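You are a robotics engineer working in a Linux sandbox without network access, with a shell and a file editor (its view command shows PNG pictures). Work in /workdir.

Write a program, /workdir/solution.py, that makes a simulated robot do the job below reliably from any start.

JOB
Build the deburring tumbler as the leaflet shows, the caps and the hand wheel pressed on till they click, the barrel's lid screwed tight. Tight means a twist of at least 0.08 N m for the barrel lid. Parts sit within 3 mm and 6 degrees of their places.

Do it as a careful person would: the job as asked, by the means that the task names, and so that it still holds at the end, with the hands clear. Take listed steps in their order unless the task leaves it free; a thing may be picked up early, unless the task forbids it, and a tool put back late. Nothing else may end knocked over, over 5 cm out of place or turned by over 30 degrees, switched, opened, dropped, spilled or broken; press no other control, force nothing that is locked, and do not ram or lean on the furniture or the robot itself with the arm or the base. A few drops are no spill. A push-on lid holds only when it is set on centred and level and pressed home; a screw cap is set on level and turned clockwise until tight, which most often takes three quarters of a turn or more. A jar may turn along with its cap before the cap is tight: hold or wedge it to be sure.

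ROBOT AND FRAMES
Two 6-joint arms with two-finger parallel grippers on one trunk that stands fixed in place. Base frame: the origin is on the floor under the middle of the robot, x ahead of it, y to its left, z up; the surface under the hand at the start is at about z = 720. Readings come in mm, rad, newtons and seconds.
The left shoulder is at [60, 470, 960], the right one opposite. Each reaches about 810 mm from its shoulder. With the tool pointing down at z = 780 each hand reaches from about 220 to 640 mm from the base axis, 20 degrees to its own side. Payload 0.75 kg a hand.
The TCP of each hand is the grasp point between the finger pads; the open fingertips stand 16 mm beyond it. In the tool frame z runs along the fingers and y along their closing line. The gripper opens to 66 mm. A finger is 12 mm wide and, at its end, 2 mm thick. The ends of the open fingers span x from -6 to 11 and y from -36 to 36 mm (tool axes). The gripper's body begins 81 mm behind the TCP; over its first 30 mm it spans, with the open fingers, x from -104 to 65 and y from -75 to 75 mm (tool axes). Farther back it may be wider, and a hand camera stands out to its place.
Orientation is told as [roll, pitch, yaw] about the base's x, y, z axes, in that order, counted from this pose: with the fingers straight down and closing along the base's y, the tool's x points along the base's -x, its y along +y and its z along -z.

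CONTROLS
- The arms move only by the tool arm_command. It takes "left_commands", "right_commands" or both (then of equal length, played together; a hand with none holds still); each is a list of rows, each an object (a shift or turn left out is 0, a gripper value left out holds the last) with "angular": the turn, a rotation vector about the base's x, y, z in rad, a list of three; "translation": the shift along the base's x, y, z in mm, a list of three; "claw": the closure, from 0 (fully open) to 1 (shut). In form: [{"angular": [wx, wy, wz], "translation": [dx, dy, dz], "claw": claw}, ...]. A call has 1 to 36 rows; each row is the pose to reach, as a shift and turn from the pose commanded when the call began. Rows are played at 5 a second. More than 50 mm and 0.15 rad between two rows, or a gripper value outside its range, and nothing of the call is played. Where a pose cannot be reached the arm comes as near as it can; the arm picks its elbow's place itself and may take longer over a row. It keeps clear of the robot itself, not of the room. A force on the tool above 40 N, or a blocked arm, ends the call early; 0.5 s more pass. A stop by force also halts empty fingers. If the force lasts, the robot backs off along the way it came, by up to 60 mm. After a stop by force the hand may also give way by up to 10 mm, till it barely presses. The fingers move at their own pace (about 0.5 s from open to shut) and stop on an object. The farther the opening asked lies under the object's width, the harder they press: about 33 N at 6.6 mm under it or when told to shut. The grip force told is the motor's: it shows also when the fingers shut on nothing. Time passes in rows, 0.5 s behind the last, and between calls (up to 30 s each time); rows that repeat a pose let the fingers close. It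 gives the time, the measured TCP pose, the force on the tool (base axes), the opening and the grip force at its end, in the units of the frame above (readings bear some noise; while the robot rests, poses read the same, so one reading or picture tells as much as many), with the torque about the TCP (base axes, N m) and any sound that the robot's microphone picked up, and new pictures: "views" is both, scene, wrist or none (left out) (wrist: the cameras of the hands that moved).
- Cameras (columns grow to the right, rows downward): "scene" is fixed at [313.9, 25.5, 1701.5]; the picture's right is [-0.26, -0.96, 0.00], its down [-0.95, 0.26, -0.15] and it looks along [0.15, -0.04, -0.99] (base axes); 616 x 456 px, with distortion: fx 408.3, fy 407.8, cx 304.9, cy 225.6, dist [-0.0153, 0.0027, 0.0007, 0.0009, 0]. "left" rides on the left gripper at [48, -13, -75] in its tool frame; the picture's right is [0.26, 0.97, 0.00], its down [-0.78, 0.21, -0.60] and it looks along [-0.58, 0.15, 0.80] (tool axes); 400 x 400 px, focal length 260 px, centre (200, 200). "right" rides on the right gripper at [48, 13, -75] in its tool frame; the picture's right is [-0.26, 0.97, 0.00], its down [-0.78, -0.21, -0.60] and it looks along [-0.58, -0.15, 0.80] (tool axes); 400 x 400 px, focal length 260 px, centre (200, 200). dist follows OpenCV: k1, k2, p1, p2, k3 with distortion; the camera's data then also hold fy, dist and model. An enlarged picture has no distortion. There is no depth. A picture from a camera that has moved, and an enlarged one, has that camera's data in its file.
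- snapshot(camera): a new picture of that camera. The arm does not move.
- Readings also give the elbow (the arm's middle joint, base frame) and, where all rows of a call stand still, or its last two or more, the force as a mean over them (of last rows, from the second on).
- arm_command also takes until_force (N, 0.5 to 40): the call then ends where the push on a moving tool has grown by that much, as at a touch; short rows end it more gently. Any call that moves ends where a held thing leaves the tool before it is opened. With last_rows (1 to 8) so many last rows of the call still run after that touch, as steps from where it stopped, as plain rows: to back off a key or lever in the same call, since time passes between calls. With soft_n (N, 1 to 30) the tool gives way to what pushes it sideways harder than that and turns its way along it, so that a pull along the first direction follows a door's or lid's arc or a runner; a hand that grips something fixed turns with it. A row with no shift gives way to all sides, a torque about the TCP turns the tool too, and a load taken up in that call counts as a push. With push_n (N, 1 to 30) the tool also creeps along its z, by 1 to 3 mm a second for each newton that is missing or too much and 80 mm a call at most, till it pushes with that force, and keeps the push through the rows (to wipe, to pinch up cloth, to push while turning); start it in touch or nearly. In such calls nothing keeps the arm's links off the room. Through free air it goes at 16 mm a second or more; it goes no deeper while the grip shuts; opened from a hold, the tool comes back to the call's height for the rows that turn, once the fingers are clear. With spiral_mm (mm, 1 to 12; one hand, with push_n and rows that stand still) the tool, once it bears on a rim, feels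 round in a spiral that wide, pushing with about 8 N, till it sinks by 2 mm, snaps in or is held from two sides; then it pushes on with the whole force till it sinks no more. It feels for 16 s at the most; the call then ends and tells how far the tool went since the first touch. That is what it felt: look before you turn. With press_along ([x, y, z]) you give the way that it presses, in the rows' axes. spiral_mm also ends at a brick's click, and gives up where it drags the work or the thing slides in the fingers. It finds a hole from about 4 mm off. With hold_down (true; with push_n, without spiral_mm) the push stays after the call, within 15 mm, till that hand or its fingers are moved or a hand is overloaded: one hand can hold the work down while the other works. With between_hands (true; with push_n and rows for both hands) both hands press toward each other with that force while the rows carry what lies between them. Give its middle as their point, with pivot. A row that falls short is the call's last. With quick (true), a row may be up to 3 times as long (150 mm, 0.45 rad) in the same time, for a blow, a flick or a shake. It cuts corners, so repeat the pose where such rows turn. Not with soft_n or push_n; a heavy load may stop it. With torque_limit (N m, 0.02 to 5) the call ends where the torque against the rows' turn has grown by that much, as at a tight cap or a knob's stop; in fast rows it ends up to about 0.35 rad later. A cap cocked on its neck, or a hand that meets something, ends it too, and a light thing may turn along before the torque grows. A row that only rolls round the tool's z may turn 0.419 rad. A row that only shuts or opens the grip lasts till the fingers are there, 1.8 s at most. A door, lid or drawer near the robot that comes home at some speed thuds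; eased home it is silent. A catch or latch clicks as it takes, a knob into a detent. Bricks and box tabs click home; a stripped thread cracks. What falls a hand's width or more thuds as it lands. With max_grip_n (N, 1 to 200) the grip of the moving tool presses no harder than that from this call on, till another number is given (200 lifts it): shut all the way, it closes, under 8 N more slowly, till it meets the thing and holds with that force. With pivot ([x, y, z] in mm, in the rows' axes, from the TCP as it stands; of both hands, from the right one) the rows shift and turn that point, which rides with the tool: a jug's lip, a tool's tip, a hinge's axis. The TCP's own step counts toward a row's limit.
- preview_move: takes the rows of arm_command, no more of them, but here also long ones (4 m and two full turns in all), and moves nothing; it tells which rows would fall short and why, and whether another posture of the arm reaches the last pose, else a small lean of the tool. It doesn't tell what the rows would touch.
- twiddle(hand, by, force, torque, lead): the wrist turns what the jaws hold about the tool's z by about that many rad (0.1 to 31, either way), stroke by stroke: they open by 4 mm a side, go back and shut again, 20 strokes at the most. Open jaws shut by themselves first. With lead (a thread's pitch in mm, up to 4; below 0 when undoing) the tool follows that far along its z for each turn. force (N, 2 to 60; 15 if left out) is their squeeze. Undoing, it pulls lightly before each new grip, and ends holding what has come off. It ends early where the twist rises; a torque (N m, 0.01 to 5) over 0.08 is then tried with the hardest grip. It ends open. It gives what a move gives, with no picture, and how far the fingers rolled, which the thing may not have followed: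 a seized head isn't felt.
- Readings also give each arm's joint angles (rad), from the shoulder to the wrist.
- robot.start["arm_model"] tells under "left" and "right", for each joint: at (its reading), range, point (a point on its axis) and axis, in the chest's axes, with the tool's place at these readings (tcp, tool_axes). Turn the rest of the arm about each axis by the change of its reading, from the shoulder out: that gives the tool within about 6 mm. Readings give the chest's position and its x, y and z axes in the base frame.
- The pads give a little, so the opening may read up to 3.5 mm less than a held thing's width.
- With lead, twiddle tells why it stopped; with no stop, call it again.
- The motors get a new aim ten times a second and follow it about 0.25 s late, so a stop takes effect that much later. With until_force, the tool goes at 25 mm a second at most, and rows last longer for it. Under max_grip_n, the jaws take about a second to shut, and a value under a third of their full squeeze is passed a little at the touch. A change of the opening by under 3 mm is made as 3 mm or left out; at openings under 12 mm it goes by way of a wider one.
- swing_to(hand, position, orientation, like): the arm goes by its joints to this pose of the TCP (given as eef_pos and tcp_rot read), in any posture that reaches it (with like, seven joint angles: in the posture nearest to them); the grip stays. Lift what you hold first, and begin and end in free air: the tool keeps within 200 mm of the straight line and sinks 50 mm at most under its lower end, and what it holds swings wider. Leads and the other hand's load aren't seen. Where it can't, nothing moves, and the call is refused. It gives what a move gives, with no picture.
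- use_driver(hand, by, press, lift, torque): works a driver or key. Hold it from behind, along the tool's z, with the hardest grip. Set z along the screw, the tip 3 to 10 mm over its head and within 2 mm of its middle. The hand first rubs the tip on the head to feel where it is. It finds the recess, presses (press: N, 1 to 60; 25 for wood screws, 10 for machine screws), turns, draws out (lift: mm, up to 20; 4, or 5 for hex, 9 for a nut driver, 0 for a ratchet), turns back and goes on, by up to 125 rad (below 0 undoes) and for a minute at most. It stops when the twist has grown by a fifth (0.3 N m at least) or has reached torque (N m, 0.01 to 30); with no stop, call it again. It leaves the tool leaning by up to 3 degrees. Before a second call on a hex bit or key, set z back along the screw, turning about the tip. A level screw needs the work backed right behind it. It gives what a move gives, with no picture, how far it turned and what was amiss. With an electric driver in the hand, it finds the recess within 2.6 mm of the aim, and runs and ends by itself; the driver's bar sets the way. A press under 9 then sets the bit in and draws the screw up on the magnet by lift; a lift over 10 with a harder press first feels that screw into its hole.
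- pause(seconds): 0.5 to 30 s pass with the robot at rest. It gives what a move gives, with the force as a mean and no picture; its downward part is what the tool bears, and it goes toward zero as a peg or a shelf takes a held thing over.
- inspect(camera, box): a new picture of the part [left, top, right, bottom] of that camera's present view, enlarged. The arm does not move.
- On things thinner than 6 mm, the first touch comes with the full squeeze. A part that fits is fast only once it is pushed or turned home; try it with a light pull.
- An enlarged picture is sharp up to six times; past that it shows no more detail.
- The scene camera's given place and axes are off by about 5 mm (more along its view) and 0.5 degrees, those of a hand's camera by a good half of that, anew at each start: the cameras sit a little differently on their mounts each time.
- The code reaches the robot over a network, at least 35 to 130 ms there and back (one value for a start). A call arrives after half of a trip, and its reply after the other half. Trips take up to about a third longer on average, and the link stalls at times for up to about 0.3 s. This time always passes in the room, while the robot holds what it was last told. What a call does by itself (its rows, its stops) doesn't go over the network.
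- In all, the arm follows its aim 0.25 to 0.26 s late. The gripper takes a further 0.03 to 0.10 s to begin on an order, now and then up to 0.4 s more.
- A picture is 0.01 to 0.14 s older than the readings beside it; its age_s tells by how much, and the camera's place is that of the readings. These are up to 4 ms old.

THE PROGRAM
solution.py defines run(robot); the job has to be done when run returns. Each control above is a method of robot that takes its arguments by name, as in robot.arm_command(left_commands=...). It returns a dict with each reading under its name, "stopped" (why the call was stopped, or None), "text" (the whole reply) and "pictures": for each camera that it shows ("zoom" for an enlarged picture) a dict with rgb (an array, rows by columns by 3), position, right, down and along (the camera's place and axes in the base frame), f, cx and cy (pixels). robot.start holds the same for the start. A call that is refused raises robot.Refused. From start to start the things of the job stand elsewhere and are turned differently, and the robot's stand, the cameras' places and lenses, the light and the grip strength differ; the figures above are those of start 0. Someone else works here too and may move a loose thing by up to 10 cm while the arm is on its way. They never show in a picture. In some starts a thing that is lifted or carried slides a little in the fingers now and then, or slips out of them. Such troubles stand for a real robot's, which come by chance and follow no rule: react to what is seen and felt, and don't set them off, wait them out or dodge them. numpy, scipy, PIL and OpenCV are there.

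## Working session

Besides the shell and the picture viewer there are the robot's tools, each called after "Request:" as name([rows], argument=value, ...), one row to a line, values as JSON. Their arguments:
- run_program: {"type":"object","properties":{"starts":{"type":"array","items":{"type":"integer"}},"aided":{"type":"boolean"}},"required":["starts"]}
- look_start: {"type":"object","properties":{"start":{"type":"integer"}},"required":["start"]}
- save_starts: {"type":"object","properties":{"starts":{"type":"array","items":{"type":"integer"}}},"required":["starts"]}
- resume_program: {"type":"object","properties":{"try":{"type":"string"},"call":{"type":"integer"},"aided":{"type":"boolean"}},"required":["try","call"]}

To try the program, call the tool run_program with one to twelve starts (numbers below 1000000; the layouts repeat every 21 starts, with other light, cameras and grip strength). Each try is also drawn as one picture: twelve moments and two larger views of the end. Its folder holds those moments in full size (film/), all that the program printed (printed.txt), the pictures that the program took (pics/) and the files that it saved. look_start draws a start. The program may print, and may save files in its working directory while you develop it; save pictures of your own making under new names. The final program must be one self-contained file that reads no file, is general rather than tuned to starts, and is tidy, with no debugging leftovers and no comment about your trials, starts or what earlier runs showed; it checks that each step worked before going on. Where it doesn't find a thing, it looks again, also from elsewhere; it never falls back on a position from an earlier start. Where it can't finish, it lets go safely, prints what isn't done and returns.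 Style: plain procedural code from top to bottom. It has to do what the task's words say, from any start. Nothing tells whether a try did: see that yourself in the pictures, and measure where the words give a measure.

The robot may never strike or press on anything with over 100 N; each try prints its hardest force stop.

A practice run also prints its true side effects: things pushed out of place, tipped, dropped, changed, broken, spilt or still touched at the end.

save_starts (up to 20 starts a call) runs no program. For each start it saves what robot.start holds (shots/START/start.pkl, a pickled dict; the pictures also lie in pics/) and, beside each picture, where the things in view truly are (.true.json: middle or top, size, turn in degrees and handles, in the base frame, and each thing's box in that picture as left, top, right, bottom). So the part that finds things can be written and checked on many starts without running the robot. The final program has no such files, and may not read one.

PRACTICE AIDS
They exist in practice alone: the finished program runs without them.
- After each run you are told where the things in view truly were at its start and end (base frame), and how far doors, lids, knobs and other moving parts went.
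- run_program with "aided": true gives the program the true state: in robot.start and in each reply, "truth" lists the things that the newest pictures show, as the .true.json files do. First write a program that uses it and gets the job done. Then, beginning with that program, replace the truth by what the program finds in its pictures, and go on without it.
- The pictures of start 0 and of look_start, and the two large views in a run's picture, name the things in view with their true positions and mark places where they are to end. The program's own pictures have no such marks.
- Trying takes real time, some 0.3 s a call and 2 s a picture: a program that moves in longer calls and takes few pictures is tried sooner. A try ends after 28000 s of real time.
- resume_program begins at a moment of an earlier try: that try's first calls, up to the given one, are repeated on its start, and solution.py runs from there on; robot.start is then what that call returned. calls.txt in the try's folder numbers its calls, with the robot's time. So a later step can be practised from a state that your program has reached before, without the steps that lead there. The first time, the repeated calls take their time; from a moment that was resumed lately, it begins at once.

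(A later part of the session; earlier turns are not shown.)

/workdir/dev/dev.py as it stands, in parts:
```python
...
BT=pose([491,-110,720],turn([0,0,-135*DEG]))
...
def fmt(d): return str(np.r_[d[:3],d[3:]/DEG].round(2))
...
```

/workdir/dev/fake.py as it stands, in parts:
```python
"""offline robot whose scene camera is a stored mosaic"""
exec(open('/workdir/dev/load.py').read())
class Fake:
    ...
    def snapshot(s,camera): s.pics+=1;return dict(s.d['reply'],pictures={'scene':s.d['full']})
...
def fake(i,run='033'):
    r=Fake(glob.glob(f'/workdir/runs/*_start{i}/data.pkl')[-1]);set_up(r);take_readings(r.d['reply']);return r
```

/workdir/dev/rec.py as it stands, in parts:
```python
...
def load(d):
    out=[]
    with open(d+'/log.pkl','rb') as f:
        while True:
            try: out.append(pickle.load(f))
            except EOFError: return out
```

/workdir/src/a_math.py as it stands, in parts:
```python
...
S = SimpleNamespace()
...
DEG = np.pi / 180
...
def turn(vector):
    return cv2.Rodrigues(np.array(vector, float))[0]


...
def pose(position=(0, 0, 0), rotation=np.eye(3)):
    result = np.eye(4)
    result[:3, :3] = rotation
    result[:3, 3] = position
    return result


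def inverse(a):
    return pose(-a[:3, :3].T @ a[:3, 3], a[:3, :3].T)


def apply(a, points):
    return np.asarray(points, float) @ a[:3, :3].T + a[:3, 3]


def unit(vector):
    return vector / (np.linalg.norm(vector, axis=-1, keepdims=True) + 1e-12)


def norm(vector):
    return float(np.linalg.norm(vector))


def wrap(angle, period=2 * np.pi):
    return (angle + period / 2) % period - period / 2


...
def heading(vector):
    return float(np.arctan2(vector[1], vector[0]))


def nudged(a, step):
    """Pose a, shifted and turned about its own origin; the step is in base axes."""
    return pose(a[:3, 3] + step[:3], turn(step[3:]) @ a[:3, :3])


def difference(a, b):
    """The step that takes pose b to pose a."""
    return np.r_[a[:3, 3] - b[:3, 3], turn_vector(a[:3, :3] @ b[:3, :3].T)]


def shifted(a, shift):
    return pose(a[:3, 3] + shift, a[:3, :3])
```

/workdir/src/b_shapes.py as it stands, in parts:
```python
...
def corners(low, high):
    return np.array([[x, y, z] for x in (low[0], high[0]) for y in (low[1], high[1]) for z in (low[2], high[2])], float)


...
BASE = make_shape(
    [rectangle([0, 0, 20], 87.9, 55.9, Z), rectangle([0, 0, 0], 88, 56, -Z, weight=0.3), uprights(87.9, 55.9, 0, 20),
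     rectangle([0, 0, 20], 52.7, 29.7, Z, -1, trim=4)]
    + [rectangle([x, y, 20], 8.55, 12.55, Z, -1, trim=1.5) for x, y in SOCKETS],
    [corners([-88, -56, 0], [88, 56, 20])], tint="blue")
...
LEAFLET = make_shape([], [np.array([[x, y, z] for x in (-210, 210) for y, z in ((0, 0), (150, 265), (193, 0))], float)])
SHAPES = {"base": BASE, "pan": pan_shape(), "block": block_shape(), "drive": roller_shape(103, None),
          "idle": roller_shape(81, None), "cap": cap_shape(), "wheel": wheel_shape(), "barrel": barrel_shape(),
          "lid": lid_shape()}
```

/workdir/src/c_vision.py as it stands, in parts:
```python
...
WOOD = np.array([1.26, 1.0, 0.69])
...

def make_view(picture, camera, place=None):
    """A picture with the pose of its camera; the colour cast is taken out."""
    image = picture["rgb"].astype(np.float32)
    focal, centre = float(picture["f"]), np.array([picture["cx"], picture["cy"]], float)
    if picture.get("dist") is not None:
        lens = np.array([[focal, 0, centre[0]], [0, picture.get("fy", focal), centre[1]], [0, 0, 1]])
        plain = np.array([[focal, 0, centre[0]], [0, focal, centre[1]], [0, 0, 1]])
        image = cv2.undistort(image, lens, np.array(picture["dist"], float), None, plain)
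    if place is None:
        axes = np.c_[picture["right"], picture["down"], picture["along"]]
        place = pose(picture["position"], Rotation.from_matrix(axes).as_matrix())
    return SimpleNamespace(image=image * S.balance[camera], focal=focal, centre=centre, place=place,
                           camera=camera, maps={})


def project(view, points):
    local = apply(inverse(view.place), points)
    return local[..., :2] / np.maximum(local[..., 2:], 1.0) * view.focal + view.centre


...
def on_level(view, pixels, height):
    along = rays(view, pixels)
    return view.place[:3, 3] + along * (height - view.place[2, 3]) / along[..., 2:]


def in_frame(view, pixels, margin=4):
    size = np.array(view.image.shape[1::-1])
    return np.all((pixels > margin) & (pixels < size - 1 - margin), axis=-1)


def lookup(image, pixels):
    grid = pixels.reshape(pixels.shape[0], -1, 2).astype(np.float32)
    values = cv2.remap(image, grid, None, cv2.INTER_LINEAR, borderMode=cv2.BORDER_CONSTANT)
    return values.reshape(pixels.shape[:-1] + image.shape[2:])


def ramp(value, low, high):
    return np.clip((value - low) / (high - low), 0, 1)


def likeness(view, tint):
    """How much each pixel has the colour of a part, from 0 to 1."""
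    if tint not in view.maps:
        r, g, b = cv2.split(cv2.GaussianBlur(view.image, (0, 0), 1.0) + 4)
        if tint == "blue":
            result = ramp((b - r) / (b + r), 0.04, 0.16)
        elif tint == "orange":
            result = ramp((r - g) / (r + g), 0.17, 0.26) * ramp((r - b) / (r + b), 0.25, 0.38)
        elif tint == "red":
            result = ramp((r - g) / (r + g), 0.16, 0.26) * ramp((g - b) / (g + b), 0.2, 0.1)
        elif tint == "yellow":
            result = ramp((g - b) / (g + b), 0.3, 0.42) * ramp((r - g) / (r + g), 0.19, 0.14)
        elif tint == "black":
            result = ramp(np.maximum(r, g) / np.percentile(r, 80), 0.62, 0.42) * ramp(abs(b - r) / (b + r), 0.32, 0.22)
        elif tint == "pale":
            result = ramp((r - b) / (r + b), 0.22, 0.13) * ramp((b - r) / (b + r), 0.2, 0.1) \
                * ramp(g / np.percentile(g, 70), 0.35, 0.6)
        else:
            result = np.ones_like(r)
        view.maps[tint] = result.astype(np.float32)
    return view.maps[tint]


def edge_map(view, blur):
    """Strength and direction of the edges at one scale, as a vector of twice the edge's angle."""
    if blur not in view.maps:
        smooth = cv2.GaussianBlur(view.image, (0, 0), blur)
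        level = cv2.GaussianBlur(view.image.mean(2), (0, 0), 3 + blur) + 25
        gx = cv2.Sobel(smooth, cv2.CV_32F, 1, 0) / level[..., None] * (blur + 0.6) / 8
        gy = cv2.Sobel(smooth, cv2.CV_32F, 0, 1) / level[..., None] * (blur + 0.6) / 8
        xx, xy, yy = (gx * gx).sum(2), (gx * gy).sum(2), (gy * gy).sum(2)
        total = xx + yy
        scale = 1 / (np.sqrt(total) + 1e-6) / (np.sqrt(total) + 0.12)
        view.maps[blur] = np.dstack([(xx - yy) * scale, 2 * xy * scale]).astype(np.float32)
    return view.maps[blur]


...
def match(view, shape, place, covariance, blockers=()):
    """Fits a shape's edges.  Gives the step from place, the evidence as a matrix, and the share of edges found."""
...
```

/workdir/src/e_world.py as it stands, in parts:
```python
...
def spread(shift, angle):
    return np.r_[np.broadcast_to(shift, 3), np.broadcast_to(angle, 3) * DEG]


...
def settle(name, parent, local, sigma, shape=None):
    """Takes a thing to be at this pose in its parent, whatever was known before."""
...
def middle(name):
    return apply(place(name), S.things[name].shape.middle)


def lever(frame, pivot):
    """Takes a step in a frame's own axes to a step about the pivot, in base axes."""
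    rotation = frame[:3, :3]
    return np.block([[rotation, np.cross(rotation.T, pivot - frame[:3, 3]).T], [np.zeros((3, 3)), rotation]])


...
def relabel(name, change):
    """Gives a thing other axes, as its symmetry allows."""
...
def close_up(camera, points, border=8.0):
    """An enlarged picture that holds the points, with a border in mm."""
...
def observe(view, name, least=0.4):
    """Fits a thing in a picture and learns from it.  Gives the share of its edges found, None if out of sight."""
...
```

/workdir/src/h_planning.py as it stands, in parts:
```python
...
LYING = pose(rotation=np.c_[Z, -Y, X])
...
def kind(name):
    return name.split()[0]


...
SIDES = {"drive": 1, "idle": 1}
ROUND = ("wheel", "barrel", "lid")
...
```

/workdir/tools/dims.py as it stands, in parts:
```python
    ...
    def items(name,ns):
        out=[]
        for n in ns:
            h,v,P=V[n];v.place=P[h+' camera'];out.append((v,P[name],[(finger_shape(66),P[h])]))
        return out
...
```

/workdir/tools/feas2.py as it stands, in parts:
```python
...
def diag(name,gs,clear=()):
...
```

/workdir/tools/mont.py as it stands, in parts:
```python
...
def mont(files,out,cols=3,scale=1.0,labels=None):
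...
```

View /workdir/v/a1.png

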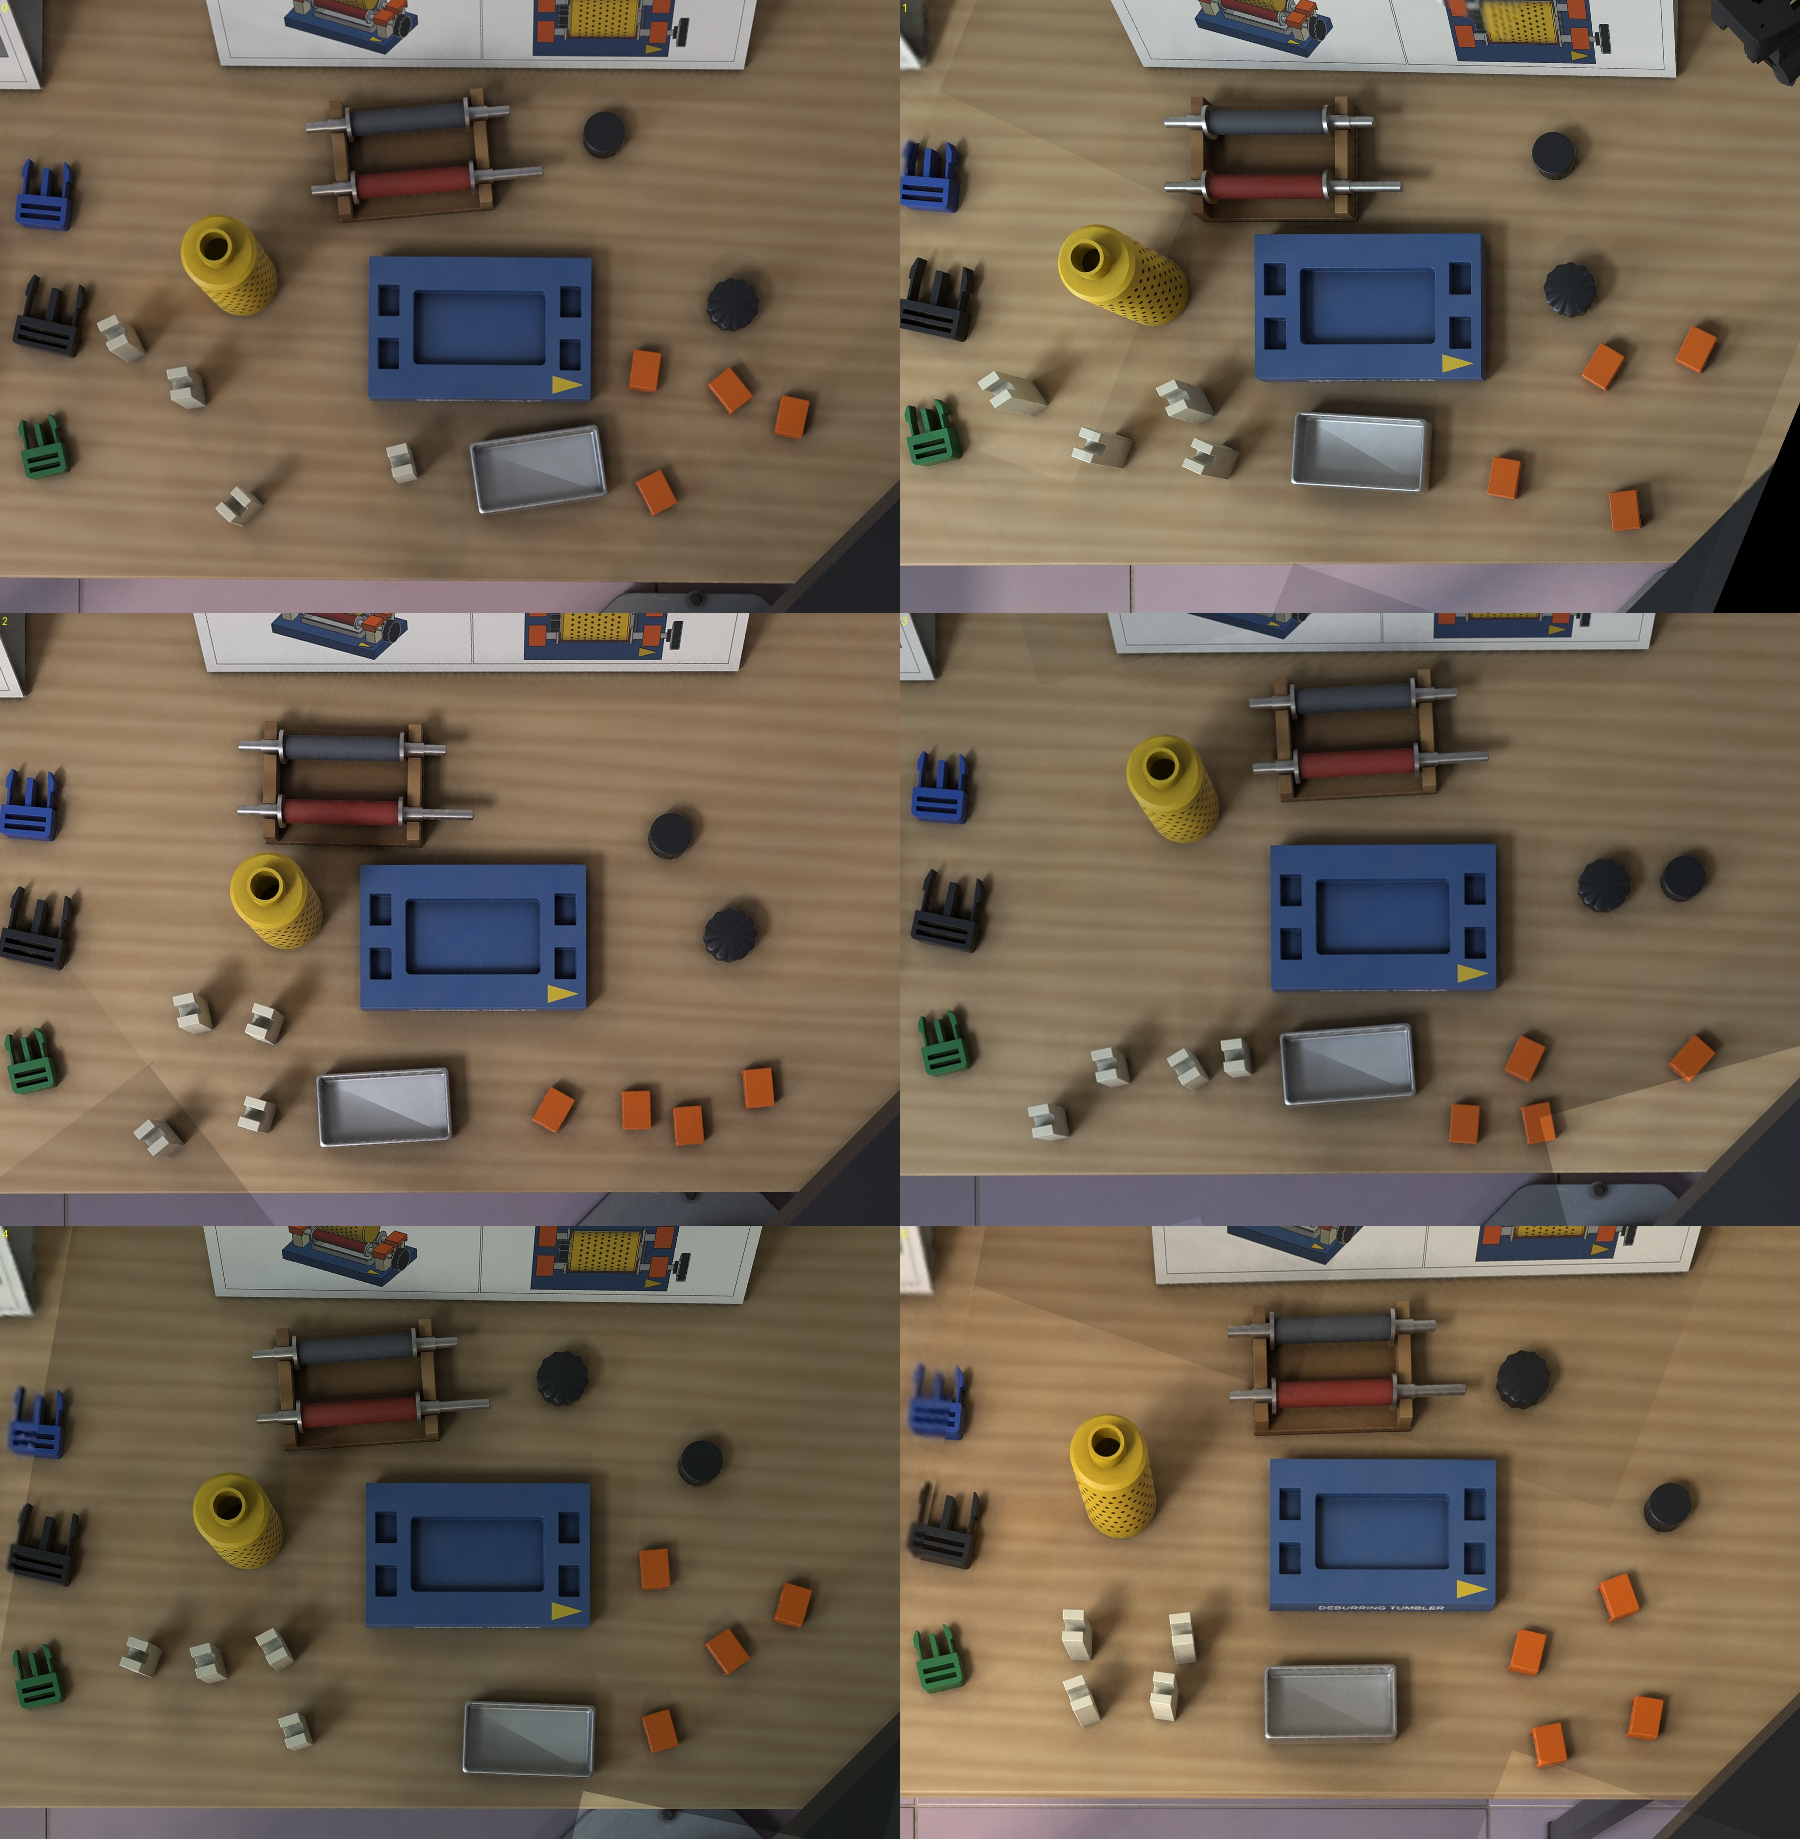

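```bash
cd /workdir && python3 - <<'E'
import re
p='src/c_vision.py';s=open(p).read()
s=s.replace('''    if place is None:
        axes = np.c_[picture["right"], picture["down"], picture["along"]]
        place = pose(picture["position"], Rotation.from_matrix(axes).as_matrix())
    return SimpleNamespace(image=image * S.balance[camera], focal=focal, centre=centre, place=place,
                           camera=camera, maps={})
''','''    colours = cv2.blur(image, (4, 4))[::4, ::4].reshape(-1, 3) + 1
    hues = colours / colours[:, 1:2]
    wooden = (abs(hues[:, 0] - 1.28) < 0.22) & (abs(hues[:, 2] - 0.69) < 0.16) & (colours[:, 1] > 30)
    if wooden.mean() > 0.15:
        S.balance[camera] = (WOOD / np.median(hues[wooden], axis=0)).astype(np.float32)
    axes = Rotation.from_matrix(np.c_[picture["right"], picture["down"], picture["along"]]).as_matrix()
    return SimpleNamespace(image=image * S.balance[camera], focal=focal, centre=centre, camera=camera, maps={},
                           place=pose(picture["position"], axes))
''').replace("def make_view(picture, camera, place=None):\n    \"\"\"A picture with the pose of its camera; the colour cast is taken out.","def make_view(picture, camera):\n    \"\"\"A picture with the pose of its camera.  The colour cast is judged by the table's wood, and taken out.")
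open(p,'w').write(s)
E
python3 - <<'E'
exec(open('/workdir/dev/fake.py').read())
ims=[]
TR=pickle.load(open('/workdir/truth0.pkl','rb'))
for i in range(10):
    r=fake(i)
    v=close_up('scene',apply(BT,corners([-330,-200,0],[290,200,0])));print(i,S.balance['scene'],v.focal)
    if i in(0,1,4,5,6,9):
        xs,ys=np.meshgrid(np.arange(-380,340,1.2),np.arange(260,-230,-1.2));px=project(v,apply(BT,np.dstack([xs,ys,0*xs])))
        L={t:lookup(likeness(v,t),px) for t in('blue','orange','red','yellow','black','pale')}
        ims+=[np.clip(lookup(v.image,px),0,255).astype(np.uint8),(np.dstack([L['orange'],L['yellow'],L['blue']])*255).astype(np.uint8),(np.dstack([L['red'],L['pale'],L['black']])*255).astype(np.uint8)]
mont(ims,'v/a1.png',3,.9)
E
```

```text
0 [1.05 1.   0.89] 694.7194029850747
1 [1.1 1.  0.9] 640.8255319148936
2 [1.05 1.   0.89] 653.5483146067415
3 [1.1  1.   0.88] 831.9948717948718
4 [1.11 1.   0.94] 859.4381679389313
5 [1.02 1.   0.97] 842.8639999999999
6 [1. 1. 1.] 654.6099667774087
7 [1.01 1.   0.95] 947.7132743362831
8 [1.03 1.   0.99] 751.8549848942598
9 [1.04 1.   0.92] 656.0594164456232
```

View /workdir/v/a1.png

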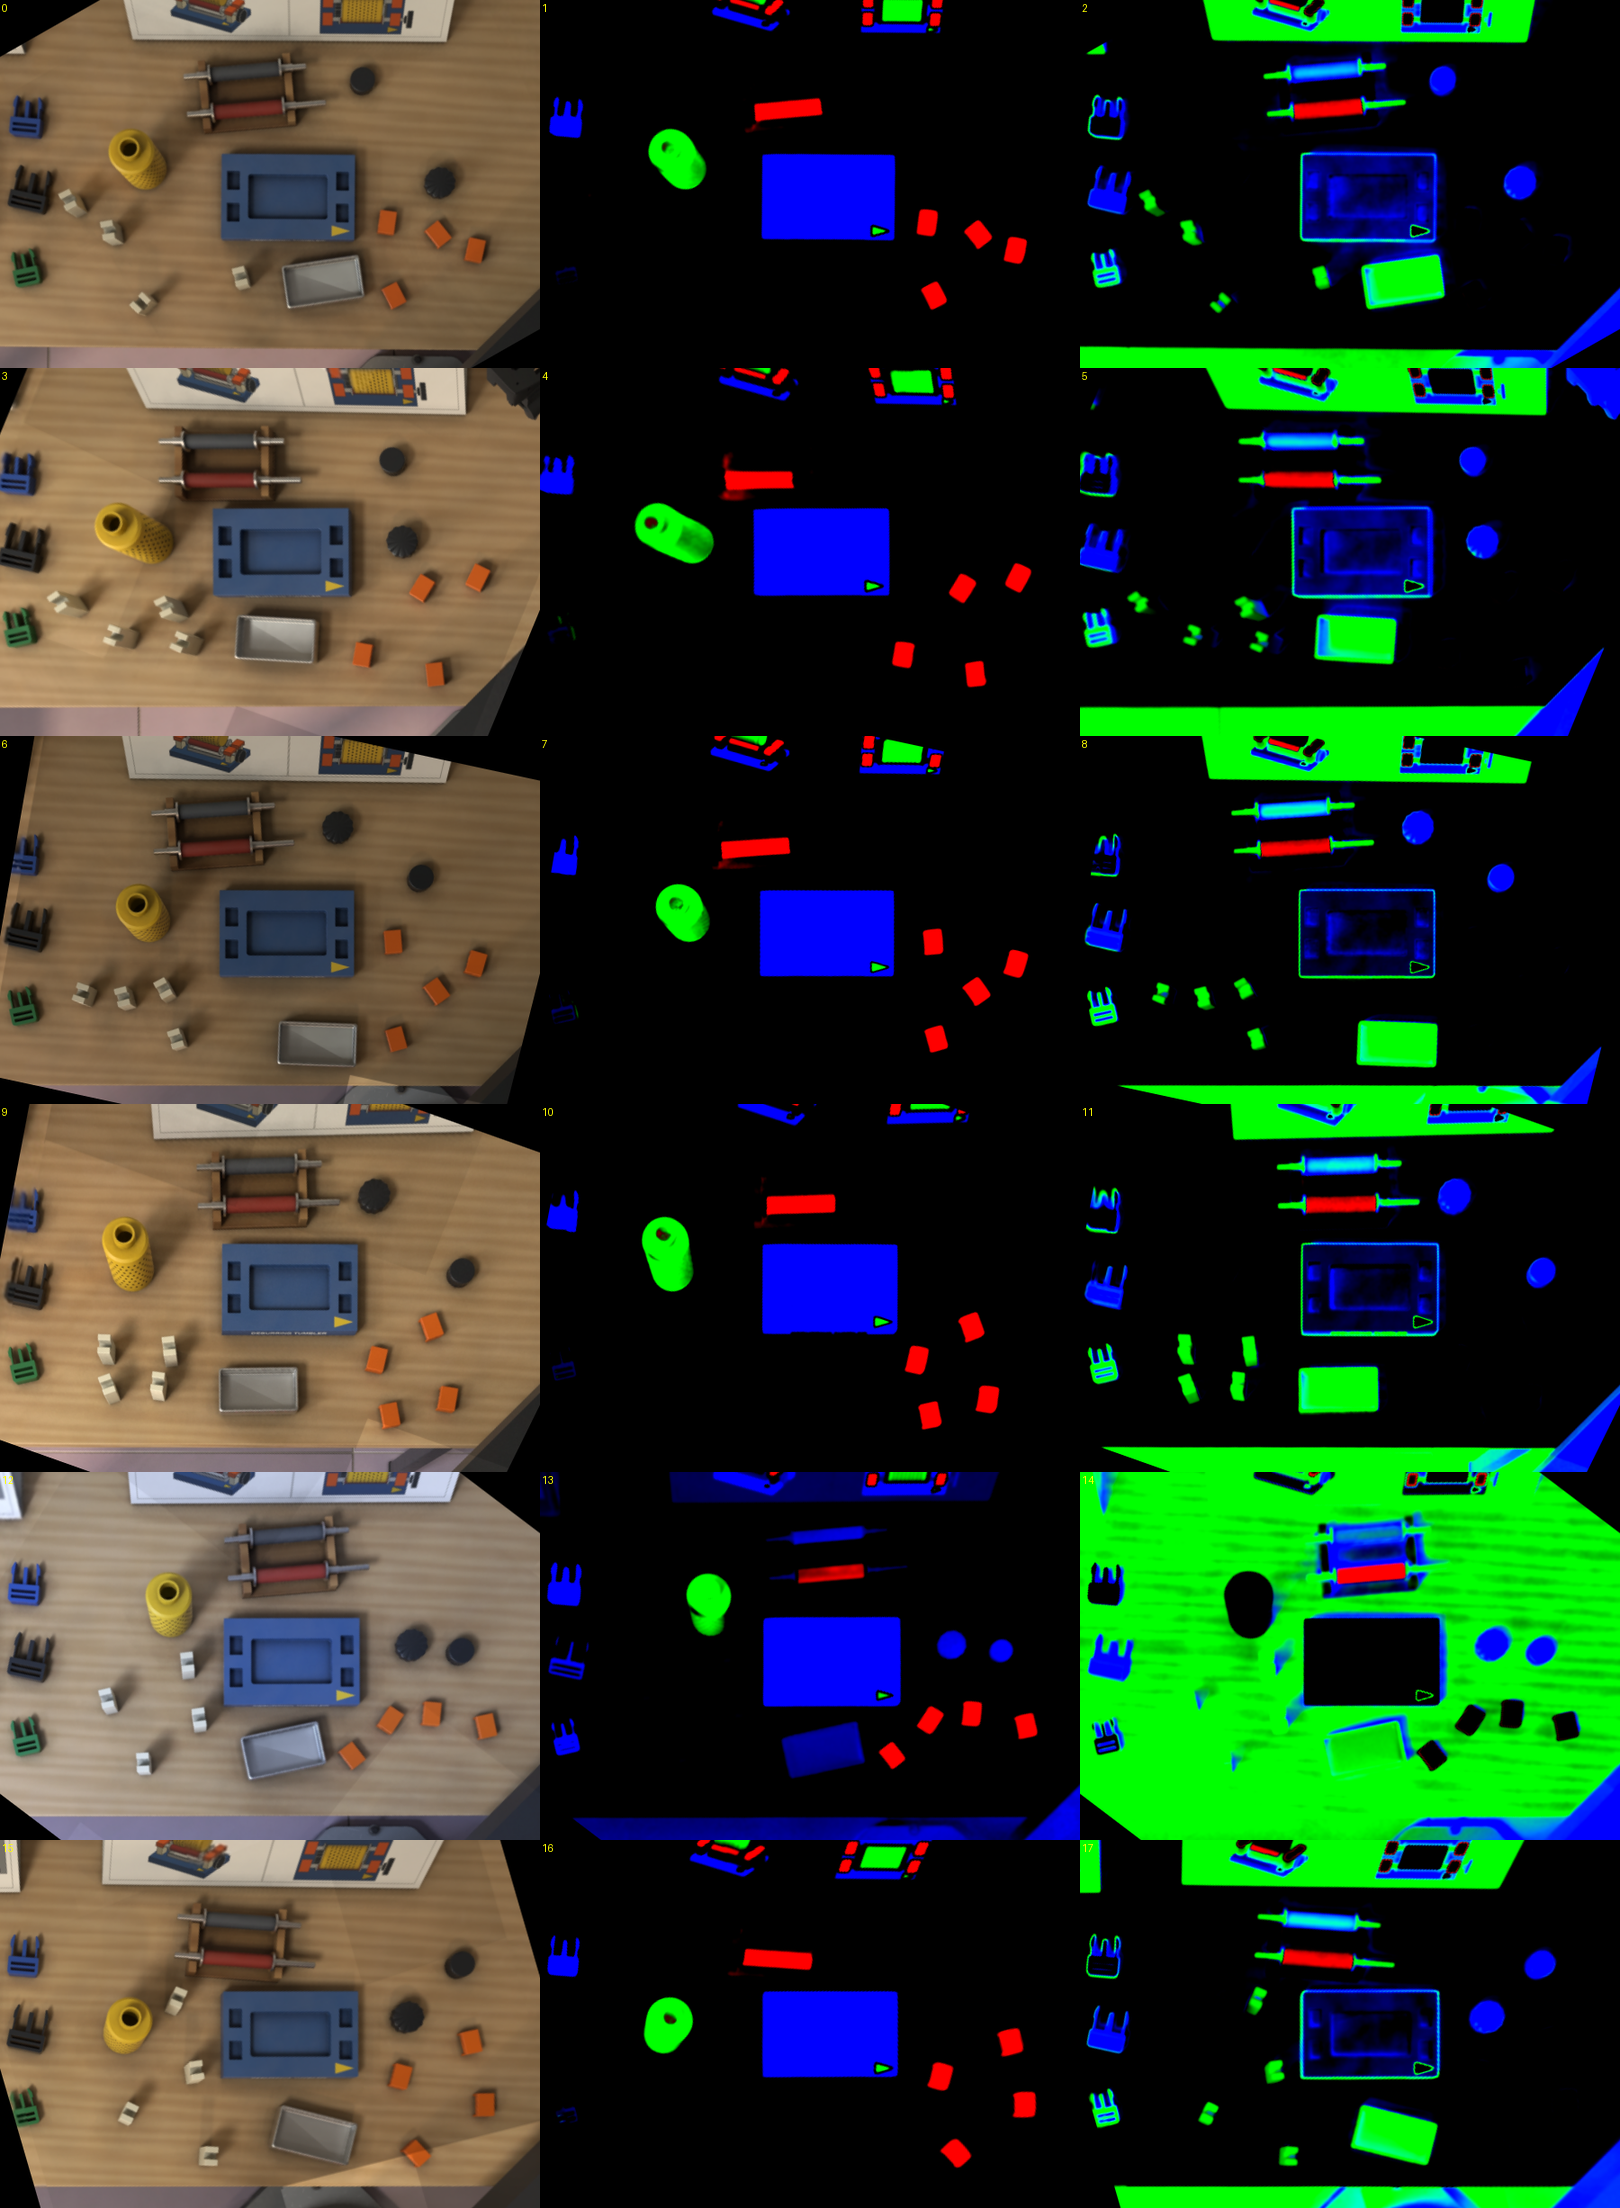

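```bash
cd /workdir && python3 - <<'E'
p='src/c_vision.py';s=open(p).read()
a=s.index('    colours = cv2.blur(image');b=s.index('    axes = Rotation.from_matrix(np.c_[picture')
s=s[:a]+s[b:]
s=s.replace("A picture with the pose of its camera.  The colour cast is judged by the table's wood, and taken out.","A picture with the pose of its camera; the colour cast is taken out.")
a=s.index('def likeness');b=s.index('def edge_map')
s=s[:a]+'''def likeness(view, tint):
    """How much each pixel has the colour of a part, or of the table, from 0 to 1."""
    if tint not in view.maps:
        r, g, b = cv2.split(cv2.GaussianBlur(view.image, (0, 0), 1.0) + 4)
        warm, reddish, yellowish = (r - b) / (r + b), (r - g) / (r + g), (g - b) / (g + b)
        neutral = ramp(warm, 0.23, 0.15) * ramp(warm, -0.2, -0.1) * ramp(reddish, -0.1, -0.05)
        if tint == "blue":
            result = ramp(warm, -0.08, -0.2)
        elif tint == "orange":
            result = ramp(reddish, 0.17, 0.26) * ramp(yellowish, 0.12, 0.22)
        elif tint == "red":
            result = ramp(reddish, 0.16, 0.26) * ramp(yellowish, 0.2, 0.1)
        elif tint == "yellow":
            result = ramp(yellowish, 0.3, 0.42) * ramp(reddish, 0.19, 0.14)
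        elif tint == "black":
            result = neutral * ramp(np.maximum(r, g) / np.percentile(r, 80), 0.62, 0.42)
        elif tint == "pale":
            result = neutral * ramp(g / np.percentile(g, 70), 0.35, 0.6)
        elif tint == "grey":
            result = neutral
        else:
            result = ramp(abs(yellowish - 0.2), 0.13, 0.09) * ramp(abs(reddish - 0.13), 0.1, 0.07)
        view.maps[tint] = result.astype(np.float32)
    return view.maps[tint]


'''+s[b:]
open(p,'w').write(s)
E
cat > src/k_finding.py <<'E'

# ---------------------------------------------------------------- finding things

ON_SIDE, ON_END, OVERTURNED = turn(Y * np.pi / 2), turn(X * np.pi / 2), turn(X * np.pi)
# For each kind of part: its colour, the area that shows it, and the ways it may lie (height, axes, least like turn).
KINDS = {
    "barrel": ("yellow", (1200, 9000), [(0, np.eye(3), 0), (28, ON_SIDE, 360)]),
    "pan": ("pale", (3000, 9500), [(0, np.eye(3), 180)]),
    "drive": ("red", (700, 2600), [(20, LYING[:3, :3], 360), (12.5, LYING[:3, :3], 360)]),
    "idle": ("grey", (1100, 3600), [(20, LYING[:3, :3], 180), (12.5, LYING[:3, :3], 180)]),
    "wheel": ("black", (600, 2200), [(0, np.eye(3), 0), (18, OVERTURNED, 0)]),
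    "lid": ("black", (400, 1600), [(0, np.eye(3), 0)]),
    "cap": ("orange", (180, 2200), [(0, np.eye(3), 180)]),
    "block": ("pale", (90, 2600), [(0, np.eye(3), 180), (8, ON_SIDE, 360), (12, ON_END, 360)])}
PARTS = ["barrel", "pan", "drive", "idle", "wheel", "lid"] + [f"{part} {n}" for part in ("cap", "block") for n in range(1, 5)]
WORK_AREA = corners([-400, -190, 0], [330, 200, 0])


def on_table(position, rotation):
    """A pose relative to the table, from a position and axes in the robot's frame."""
    return inverse(place("table")) @ pose(position, rotation)


def outline(view, shape, where):
    mask = np.zeros(view.image.shape[:2], np.uint8)
    for body in shape.bodies:
        points = apply(where, body)
        if apply(inverse(view.place), points)[:, 2].min() > 5:
            cv2.fillConvexPoly(mask, cv2.convexHull(np.round(project(view, points) * 8).astype(np.int32)), 1, shift=3)
    return mask


def grown(mask, pixels):
    return cv2.dilate(mask, cv2.getStructuringElement(cv2.MORPH_ELLIPSE, (2 * int(pixels) + 1,) * 2))


def patches(view, mask, height):
    """The outline and the area of each patch of a mask, laid on a level over the table."""
    result = []
    for contour in cv2.findContours(mask.astype(np.uint8), cv2.RETR_EXTERNAL, cv2.CHAIN_APPROX_SIMPLE)[0]:
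        if len(contour) > 3:
            points = on_level(view, contour[:, 0], place("table")[2, 3] + height)[:, :2].astype(np.float32)
            result.append((points, cv2.contourArea(points)))
    return sorted(result, key=lambda patch: -patch[1])


def balance_colours(camera, view):
    """Judges a camera's colour cast by the wood around the base."""
    spots = np.array([[x, y, 0] for x in range(-260, 261, 10) for y in range(-160, 161, 10) if abs(x) > 110 or abs(y) > 80])
    pixels = project(view, apply(place("base"), spots))
    colours = lookup(cv2.blur(view.image, (3, 3)), pixels[in_frame(view, pixels)][None])[0] + 1
    colours = colours[colours[:, 1] > 0.6 * np.median(colours[:, 1])]
    S.balance[camera] = (S.balance[camera] * WOOD / np.median(colours / colours[:, 1:2], axis=0)).astype(np.float32)


def scene_view(points=None):
    """A picture of the scene camera: all of its view, or the part that holds the points."""
    view = snapshot("scene") if points is None else close_up("scene", points)
    view.place = place("scene camera")
    return view


def find_base():
    """The base is the blue patch of its size; a yellow arrow marks its far end."""
    view = scene_view()
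    red, _, blue = cv2.split(cv2.GaussianBlur(view.image, (0, 0), 1.0) + 4)
    bluish = (blue - red) / (blue + red)
    for points, _ in patches(view, bluish > np.median(bluish) + 0.2, 20):
        centre, (length, width), angle = cv2.minAreaRect(points)
        if abs(max(length, width) - 180) > 22 or abs(min(length, width) - 116) > 20:
            continue
        frame = on_table([*centre, place("table")[2, 3]], turn(Z * (angle + 90 * (width > length)) * DEG))
        settle("base", "table", frame, spread([6, 6, 0.03], [0.03, 0.03, 3]), BASE)
        balance_colours("scene", view)
        view = scene_view(apply(place("base"), corners([-110, -80, 0], [110, 80, 20])))
        if (observe(view, "base") or 0) < 0.4:
            return False
        view.place = place("scene camera")
        arrows = project(view, apply(place("base"), [[[66, -43, 20], [-66, 43, 20]]]))
        ahead, behind = lookup(cv2.blur(likeness(view, "yellow"), (9, 9)), arrows)[0]
        if behind > ahead:
            relabel("base", pose(rotation=turn(Z * np.pi)))
        return True
    return False


def sides(points):
    """Start, direction and length of the sides of a patch's hull; the patch lies to their left."""
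    hull = cv2.approxPolyDP(cv2.convexHull(points), 5, True)[:, 0].astype(float)
    hull = np.c_[hull, np.full(len(hull), place("table")[2, 3])]
    return [(a, unit(b - a), norm(b - a)) for a, b in zip(hull, np.roll(hull, -1, axis=0))]


def find_surroundings():
    """Finds the table's edge before the left arm, and the leaflet that stands behind the base."""
    view = scene_view()
    wood = cv2.morphologyEx((likeness(view, "wood") > 0.5).astype(np.uint8), cv2.MORPH_OPEN, np.ones((3, 3)))
    table = patches(view, wood, 0)[0][0]
    inward = place("base")[:3, 3] - S.arms["left"].shoulder
    start, along, _ = max(sides(table), key=lambda side: side[2] * (np.cross(Z, side[1]) @ inward))
    settle("edge", "table", on_table(start, turn(Z * heading(along))), np.zeros(6))
    fronts = []
    for points, area in patches(view, likeness(view, "pale") > 0.5, 0):
        for start, along, length in sides(points) if area > 12000 else ():
            before = start + along * length / 2 - np.cross(Z, along) * 12
            if 250 < length < 460 and lookup(wood, project(view, before[None, None]))[0, 0] \
                    and cv2.pointPolygonTest(cv2.convexHull(table), tuple(before[:2] + 24 * np.cross(Z, along)[:2]), False) > 0:
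                fronts.append((norm(before - place("base")[:3, 3]), start, along))
    if fronts:
        _, start, along = min(fronts, key=lambda front: front[0])
        settle("leaflet", "table", on_table(start + along * 210, turn(Z * heading(along))), np.zeros(6), LEAFLET)
    return bool(fronts)


def agreement(view, part, where, blockers):
    """How well a part's outline holds its colour, and nothing but that."""
    shape, tint = SHAPES[part], KINDS[part][0]
    colour = likeness(view, tint) if part != "drive" else np.maximum(likeness(view, tint), likeness(view, "grey"))
    inside = outline(view, shape, where)
    around = grown(inside, 3 * view.focal / norm(where[:3, 3] - view.place[:3, 3]) + 1) - inside
    clear = sum((outline(view, *blocker) for blocker in blockers), 0 * inside) == 0
    return float(colour[(inside > 0) & clear].sum() / (((inside > 0) & clear).sum() + 1)
                 - colour[(around > 0) & clear].sum() / (((around > 0) & clear).sum() + 1))


def fit_part(view, part, spot, direction, blockers):
    """The score and the pose of the likeliest way in which a part lies at a spot."""
    shape, best = SHAPES[part], (0.0, None)
    pixel = project(view, spot)
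    for height, rotation, period in KINDS[part][2]:
        step = 180 if shape.radius > 55 else 15
        for yaw in direction + np.arange(0, max(period, 1), step) * DEG:
            frame = pose([0, 0, place("table")[2, 3] + height], turn(Z * yaw) @ rotation)
            centre = apply(frame, shape.middle if part != "drive" else 0 * X)
            frame = shifted(frame, on_level(view, pixel, centre[2]) - centre)
            errors = lever(pose(apply(frame, shape.middle)), frame[:3, 3]) * spread([4, 4, 0.1], [0.1, 0.1, 6 if period else 0.1])
            change, _, share, _ = match(view, shape, frame, errors @ errors.T, blockers)
            frame = nudged(frame, change)
            best = max(best, (share + agreement(view, part, frame, blockers), frame), key=lambda option: option[0])
        if best[0] > 1.55:
            break
    return best


def find_parts(names):
    """Finds loose parts on the table.  Gives the names of those that it did not find."""
    for name in names:
        if name in S.things:
            S.things[name].shape = None
    overview = scene_view(apply(place("base"), WORK_AREA))
    missing = []
    for part, (tint, (least, most), _) in KINDS.items():
        wanted = [name for name in names if kind(name) == part]
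        blockers = [(thing.shape, place(name)) for name, thing in S.things.items() if thing.shape and name != "rest"]
        taken = grown(sum(outline(overview, *blocker) for blocker in blockers), 2)
        mask = cv2.morphologyEx(((likeness(overview, tint) > 0.4) & (taken == 0)).astype(np.uint8), cv2.MORPH_CLOSE, np.ones((3, 3)))
        found = []
        for points, area in patches(overview, mask, 20) if wanted else ():
            centre, (length, width), angle = cv2.minAreaRect(points)
            spot = np.r_[centre, place("table")[2, 3] + 20]
            if least < area < most and max(length, width) < 2.3 * SHAPES[part].radius + 10 and apply(inverse(place("edge")), spot)[1] > 0:
                reach = SHAPES[part].radius + 10
                view = scene_view(spot + corners([-reach, -reach, 0], [reach, reach, 0]))
                near = [blocker for blocker in blockers if norm(apply(blocker[1], blocker[0].middle) - spot) < blocker[0].radius + 3 * reach]
                found.append((*fit_part(view, part, spot, (angle + 90 * (width > length)) * DEG, near), view))
                say(part, apply(inverse(place("base")), spot), round(area), found[-1][0])
        found = sorted((option for option in found if option[0] > 1.0), key=lambda option: -option[0])
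        for name, (_, frame, view) in zip(wanted, found):
            loose = spread([4, 4, 0.03], [0.03, 0.03, 0.03 if part in ROUND and abs(frame[2, 2]) > 0.7 else 4])
            put(name, "table", frame, loose)
            observe(view, name)
        missing += wanted[len(found):]
    return missing


def put(name, parent, where, sigma):
    """Takes a part to be at a pose; its errors are given in the robot's axes."""
    settle(name, parent, inverse(place(parent)) @ where, np.zeros(6))
    S.things[name].shape = SHAPES[kind(name)]
    stir(name, sigma)


def stir(name, sigma):
    """A part may have moved by this much about its middle, in the robot's axes."""
    root = np.linalg.solve(lever(place(name), middle(name)), np.diag(sigma))
    S.covariance[S.things[name].slot, S.things[name].slot] += root @ root.T
E
cat > tools/det.py <<'E'
exec(open('/workdir/dev/fake.py').read())
TR=pickle.load(open('/workdir/truth0.pkl','rb'))
V='-v' in sys.argv
_say=say
def say(*a):
    if V and 'obs' not in a[0]: _say(*a)
kinds={'chip pan':'pan','bearing block':'block','drive roller':'drive','idle roller':'idle','tumbler barrel':'barrel','bearing cap':'cap','hand wheel':'wheel','barrel lid':'lid'}
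ims=[]
for i in [int(a) for a in sys.argv[1:] if a!='-v']:
    r=fake(i);t0=time.time()
    ok=find_base(),find_surroundings();miss=find_parts(PARTS)
    B=inverse(place('base'));out=[]
    for n in PARTS:
        if n in miss: continue
        c=apply(B,middle(n));t=min([t for t in TR[i] if kinds.get(t['name'])==kind(n)],key=lambda t:norm(apply(inverse(BT),t['centre'])-c))
        e=c-apply(inverse(BT),t['centre']);T=B@place(n)
        dy=0 if kind(n) in ROUND else wrap(heading(T[:3,2] if n in('drive','idle') else T[:3,0])/DEG-(t['yaw']+135)-(90 if n in('drive','idle') else 0),180)
        if norm(e)>3.5 or abs(dy)>2.5: out.append(f'{n} {e.round(1)} {dy:.0f}')
    E=B@place('edge');L=B@place('leaflet') if ok[1] else np.eye(4);lt=[t for t in TR[i] if t['name']=='leaflet' and t['size'][0]>400]
    print(i,ok,miss,fmt(difference(place('base'),BT))[:60],'edge %.1f %.1f'%(-apply(inverse(E),[0,0,0])[1],heading(E[:3,0])/DEG),'leaf',L[:2,3].round(),round(heading(L[:3,0])/DEG,1),lt and (apply(inverse(BT),lt[0]['centre'])[:2]-[0,96.5]).round(),out,f'{time.time()-t0:.0f}s',r.pics)
E
python3 tools/det.py 0 6 -v
```

```text
[0] barrel [-199.46   47.24   20.  ] 3998 1.7468064800838359
[0] barrel [ 96.11 246.73  20.01] 1383 0.7499079442934844
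[0] pan [407.5   32.92  20.  ] 6646 0.5151520402927816
[0] drive [-51.05 115.13  20.  ] 1265 1.5770424612373852
[0] drive [-435.3  -124.65   20.  ] 892 0.203904659412654
[0] idle [-345.34  101.68   20.  ] 2192 0.11743578281141354
[0] idle [ 82.78 -96.05  20.  ] 1768 0.21194850349915872
[0] idle [-376.09  191.63   20.  ] 1641 0.15352096616023483
[0] idle [-341.19    5.67   20.  ] 1503 0.18428015159851419
[0] idle [199.33  19.76  20.  ] 1247 0.2061462642986756
[0] wheel [-341.2     5.86   20.  ] 1488 0.5977617021665572
[0] wheel [199.33  19.76  20.  ] 1245 1.8120502830175407
[0] wheel [ 96.6 154.5  20. ] 837 1.033632506993244
[0] lid [ 96.6  154.49  20.  ] 837 1.8097761848239768
[0] lid [377.31 182.13  20.01] 571 0.18766176944459936
[0] lid [-446.68  -40.53   20.  ] 445 0.4013087396215072
[0] cap [131.06 -33.    20.  ] 773 1.8544681546983606
[0] cap [247.64 -68.75  20.  ] 772 1.6857281990350632
[0] cap [198.4 -48.   20. ] 725 1.839040512699483
[0] cap [ 140.87 -129.48   20.  ] 696 1.8089027746138209
[0] block [  73.74 -107.76   20.  ] 1659 0.9258902605579697
[0] block [-235.38  -50.33   20.  ] 540 1.5886546216620054
[0] block [-286.79  -11.85   20.  ] 492 1.503636621342491
[0] block [-193.82 -141.24   20.  ] 307 1.2201136161094694
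[0] block [  0.35 -94.56  20.  ] 255 0.9088047283805694
[0] block [-356.56   94.65   20.  ] 191 0.32970465024043305
0 (True, True) ['pan', 'idle', 'block 4'] [-6.13 -0.04 -0.35  0.    0.   -0.41] edge -201.9 -0.0 leaf [-246.  267.] -56.0 [ -1. 213.] [] 15s 30
[0] barrel [-157.24   73.96   20.01] 3749 1.662364831655316
[0] barrel [100.52 248.18  20.  ] 1373 0.6093137272940552
[0] pan [   4.19 -111.56   19.99] 3284 1.418024774346755
[0] drive [ -0.62 115.82  20.01] 1754 1.5431184484706701
[0] drive [-434.26 -124.35   20.  ] 888 0.22800173911376442
[0] idle [ -6.71 165.75  20.01] 2413 1.5751037894466353
[0] idle [420.75  68.02  20.  ] 2034 0.07608174498809098
[0] idle [-346.51  101.73   20.01] 2018 0.12432070543776605
[0] idle [-341.14    6.02   20.01] 1505 0.24380945278732535
[0] idle [155.88  22.31  20.  ] 1287 0.18995897847569876
[0] wheel [-340.61    6.49   20.01] 1436 0.6618515930217592
[0] wheel [156.26  22.18  20.  ] 1281 1.782930659069273
[0] wheel [216.32   9.69  20.  ] 700 1.1033784407042162
[0] lid [216.31   9.67  20.  ] 700 1.8578036259279591
[0] lid [-28.4  332.79  20.02] 422 0.7505571609065709
[0] lid [-445.56  -40.     20.01] 410 0.41036631206404156
[0] cap [252.02 -83.54  19.99] 806 1.878802543104744
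[0] cap [181.83 -67.51  19.99] 795 1.82843970553827
[0] cap [128.23 -75.48  19.99] 765 1.8347703759050704
[0] cap [  78.45 -120.76   19.99] 512 1.89652907099672
[0] block [-134.47   -3.93   20.  ] 524 1.9153071705200504
[0] block [-238.57  -50.15   20.  ] 489 1.8001686058589963
[0] block [-118.87  -74.21   20.  ] 480 1.8223081149478768
[0] block [-192.42 -131.31   20.  ] 463 1.8190898104124433
[0] block [371.33  -8.74  19.99] 304 0.6890905838170363
[0] block [-356.45   95.71   20.01] 172 0.4195500828840897
6 (True, True) [] [ 0.25 -5.2   0.03  0.    0.    0.02] edge -197.8 0.0 leaf [-431.  195.] -0.2 [] ['drive [ 1.6  2.9 -7.5] -0'] 10s 30
```

```bash
cd /workdir && python3 - <<'E'
p='src/k_finding.py';s=open(p).read()
s=s.replace('''    """Start, direction and length of the sides of a patch's hull; the patch lies to their left."""
    hull = cv2.approxPolyDP(cv2.convexHull(points), 5, True)[:, 0].astype(float)
    hull = np.c_[hull, np.full(len(hull), place("table")[2, 3])]
    return [(a, unit(b - a), norm(b - a)) for a, b in zip(hull, np.roll(hull, -1, axis=0))]
''','''    """Start, direction and length of the straight sides of a patch, which lies to their left."""
    ends = cv2.approxPolyDP(points, 7, True)[::int(np.sign(cv2.contourArea(points, True))), 0].astype(float)
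    ends = np.c_[ends, np.full(len(ends), place("table")[2, 3])]
    return [(a, unit(b - a), norm(b - a)) for a, b in zip(ends, np.roll(ends, -1, axis=0))]
''')
s=s.replace("table = patches(view, wood, 0)[0][0]","table = cv2.convexHull(patches(view, wood, 0)[0][0])")
s=s.replace("cv2.pointPolygonTest(cv2.convexHull(table), tuple","cv2.pointPolygonTest(table, tuple")
s=s.replace(", (12.5, LYING[:3, :3], 360)]","]").replace(", (12.5, LYING[:3, :3], 180)]","]")
s=s.replace('''            loose = spread([4, 4, 0.03], [0.03, 0.03, 0.03 if part in ROUND and abs(frame[2, 2]) > 0.7 else 4])
''','''            loose = spread([4, 4, 4 if part in SIDES else 0.03], [0.03, 0.03, 4 * (part not in ROUND or abs(frame[2, 2]) < 0.7)])
''')
open(p,'w').write(s)
E
python3 tools/det.py 0 1 2 3 4 > v/d1.txt & python3 tools/det.py 5 6 7 8 9; wait; cat v/d1.txt
```

```text
5 (True, True) ['pan'] [-0.35 -4.8  -0.2  -0.   -0.   -0.27] edge -199.3 0.1 leaf [ 30. 213.] 1.2 [] [] 25s 26
6 (True, True) [] [ 0.25 -5.14  0.03  0.    0.    0.02] edge -197.8 0.0 leaf [ 15. 217.] 0.5 [] [] 24s 29
7 (True, True) [] [ 4.84  1.41 -0.03  0.    0.   -0.04] edge -198.5 -0.1 leaf [ 19. 216.] 0.3 [] [] 23s 27
8 (True, True) [] [ 4.22  0.34 -0.11  0.    0.    0.43] edge -195.8 -0.0 leaf [  1. 210.] -1.5 [] [] 38s 28
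9 (True, True) ['cap 4'] [ 3.51  4.31 -0.27 -0.    0.   -0.05] edge -198.6 -0.1 leaf [-31. 202.] -1.0 [] ['pan [ 7.3 -1.5 -0. ] -0'] 27s 24
0 (True, True) ['pan', 'block 4'] [-5.56  0.43 -0.35  0.    0.   -0.37] edge -201.9 -0.1 leaf [ 11. 213.] 0.2 [ -1. 213.] [] 37s 30
1 (True, True) [] [ 5.63 -4.86  0.24 -0.   -0.    0.02] edge -200.4 -0.0 leaf [ 24. 192.] -1.7 [ 31. 186.] ['drive [-0.6  2.3 -4.5] -0'] 40s 31
2 (True, True) [] [0.51 0.08 0.23 0.   0.   0.14] edge -201.4 -0.6 leaf [ 11. 214.] 0.2 [ -1. 213.] [] 49s 33
3 (True, True) ['lid', 'cap 4', 'block 3', 'block 4'] [  4.02 -11.96   0.07   0.     0.     0.14] edge -199.8 -0.2 leaf [ -0. 217.] 0.1 [] [] 18s 20
4 (True, True) [] [-1.64  0.02 -0.05  0.    0.01 -0.13] edge -198.6 -0.2 leaf [  0. 212.] -0.3 [  2. 205.] [] 11s 27
```

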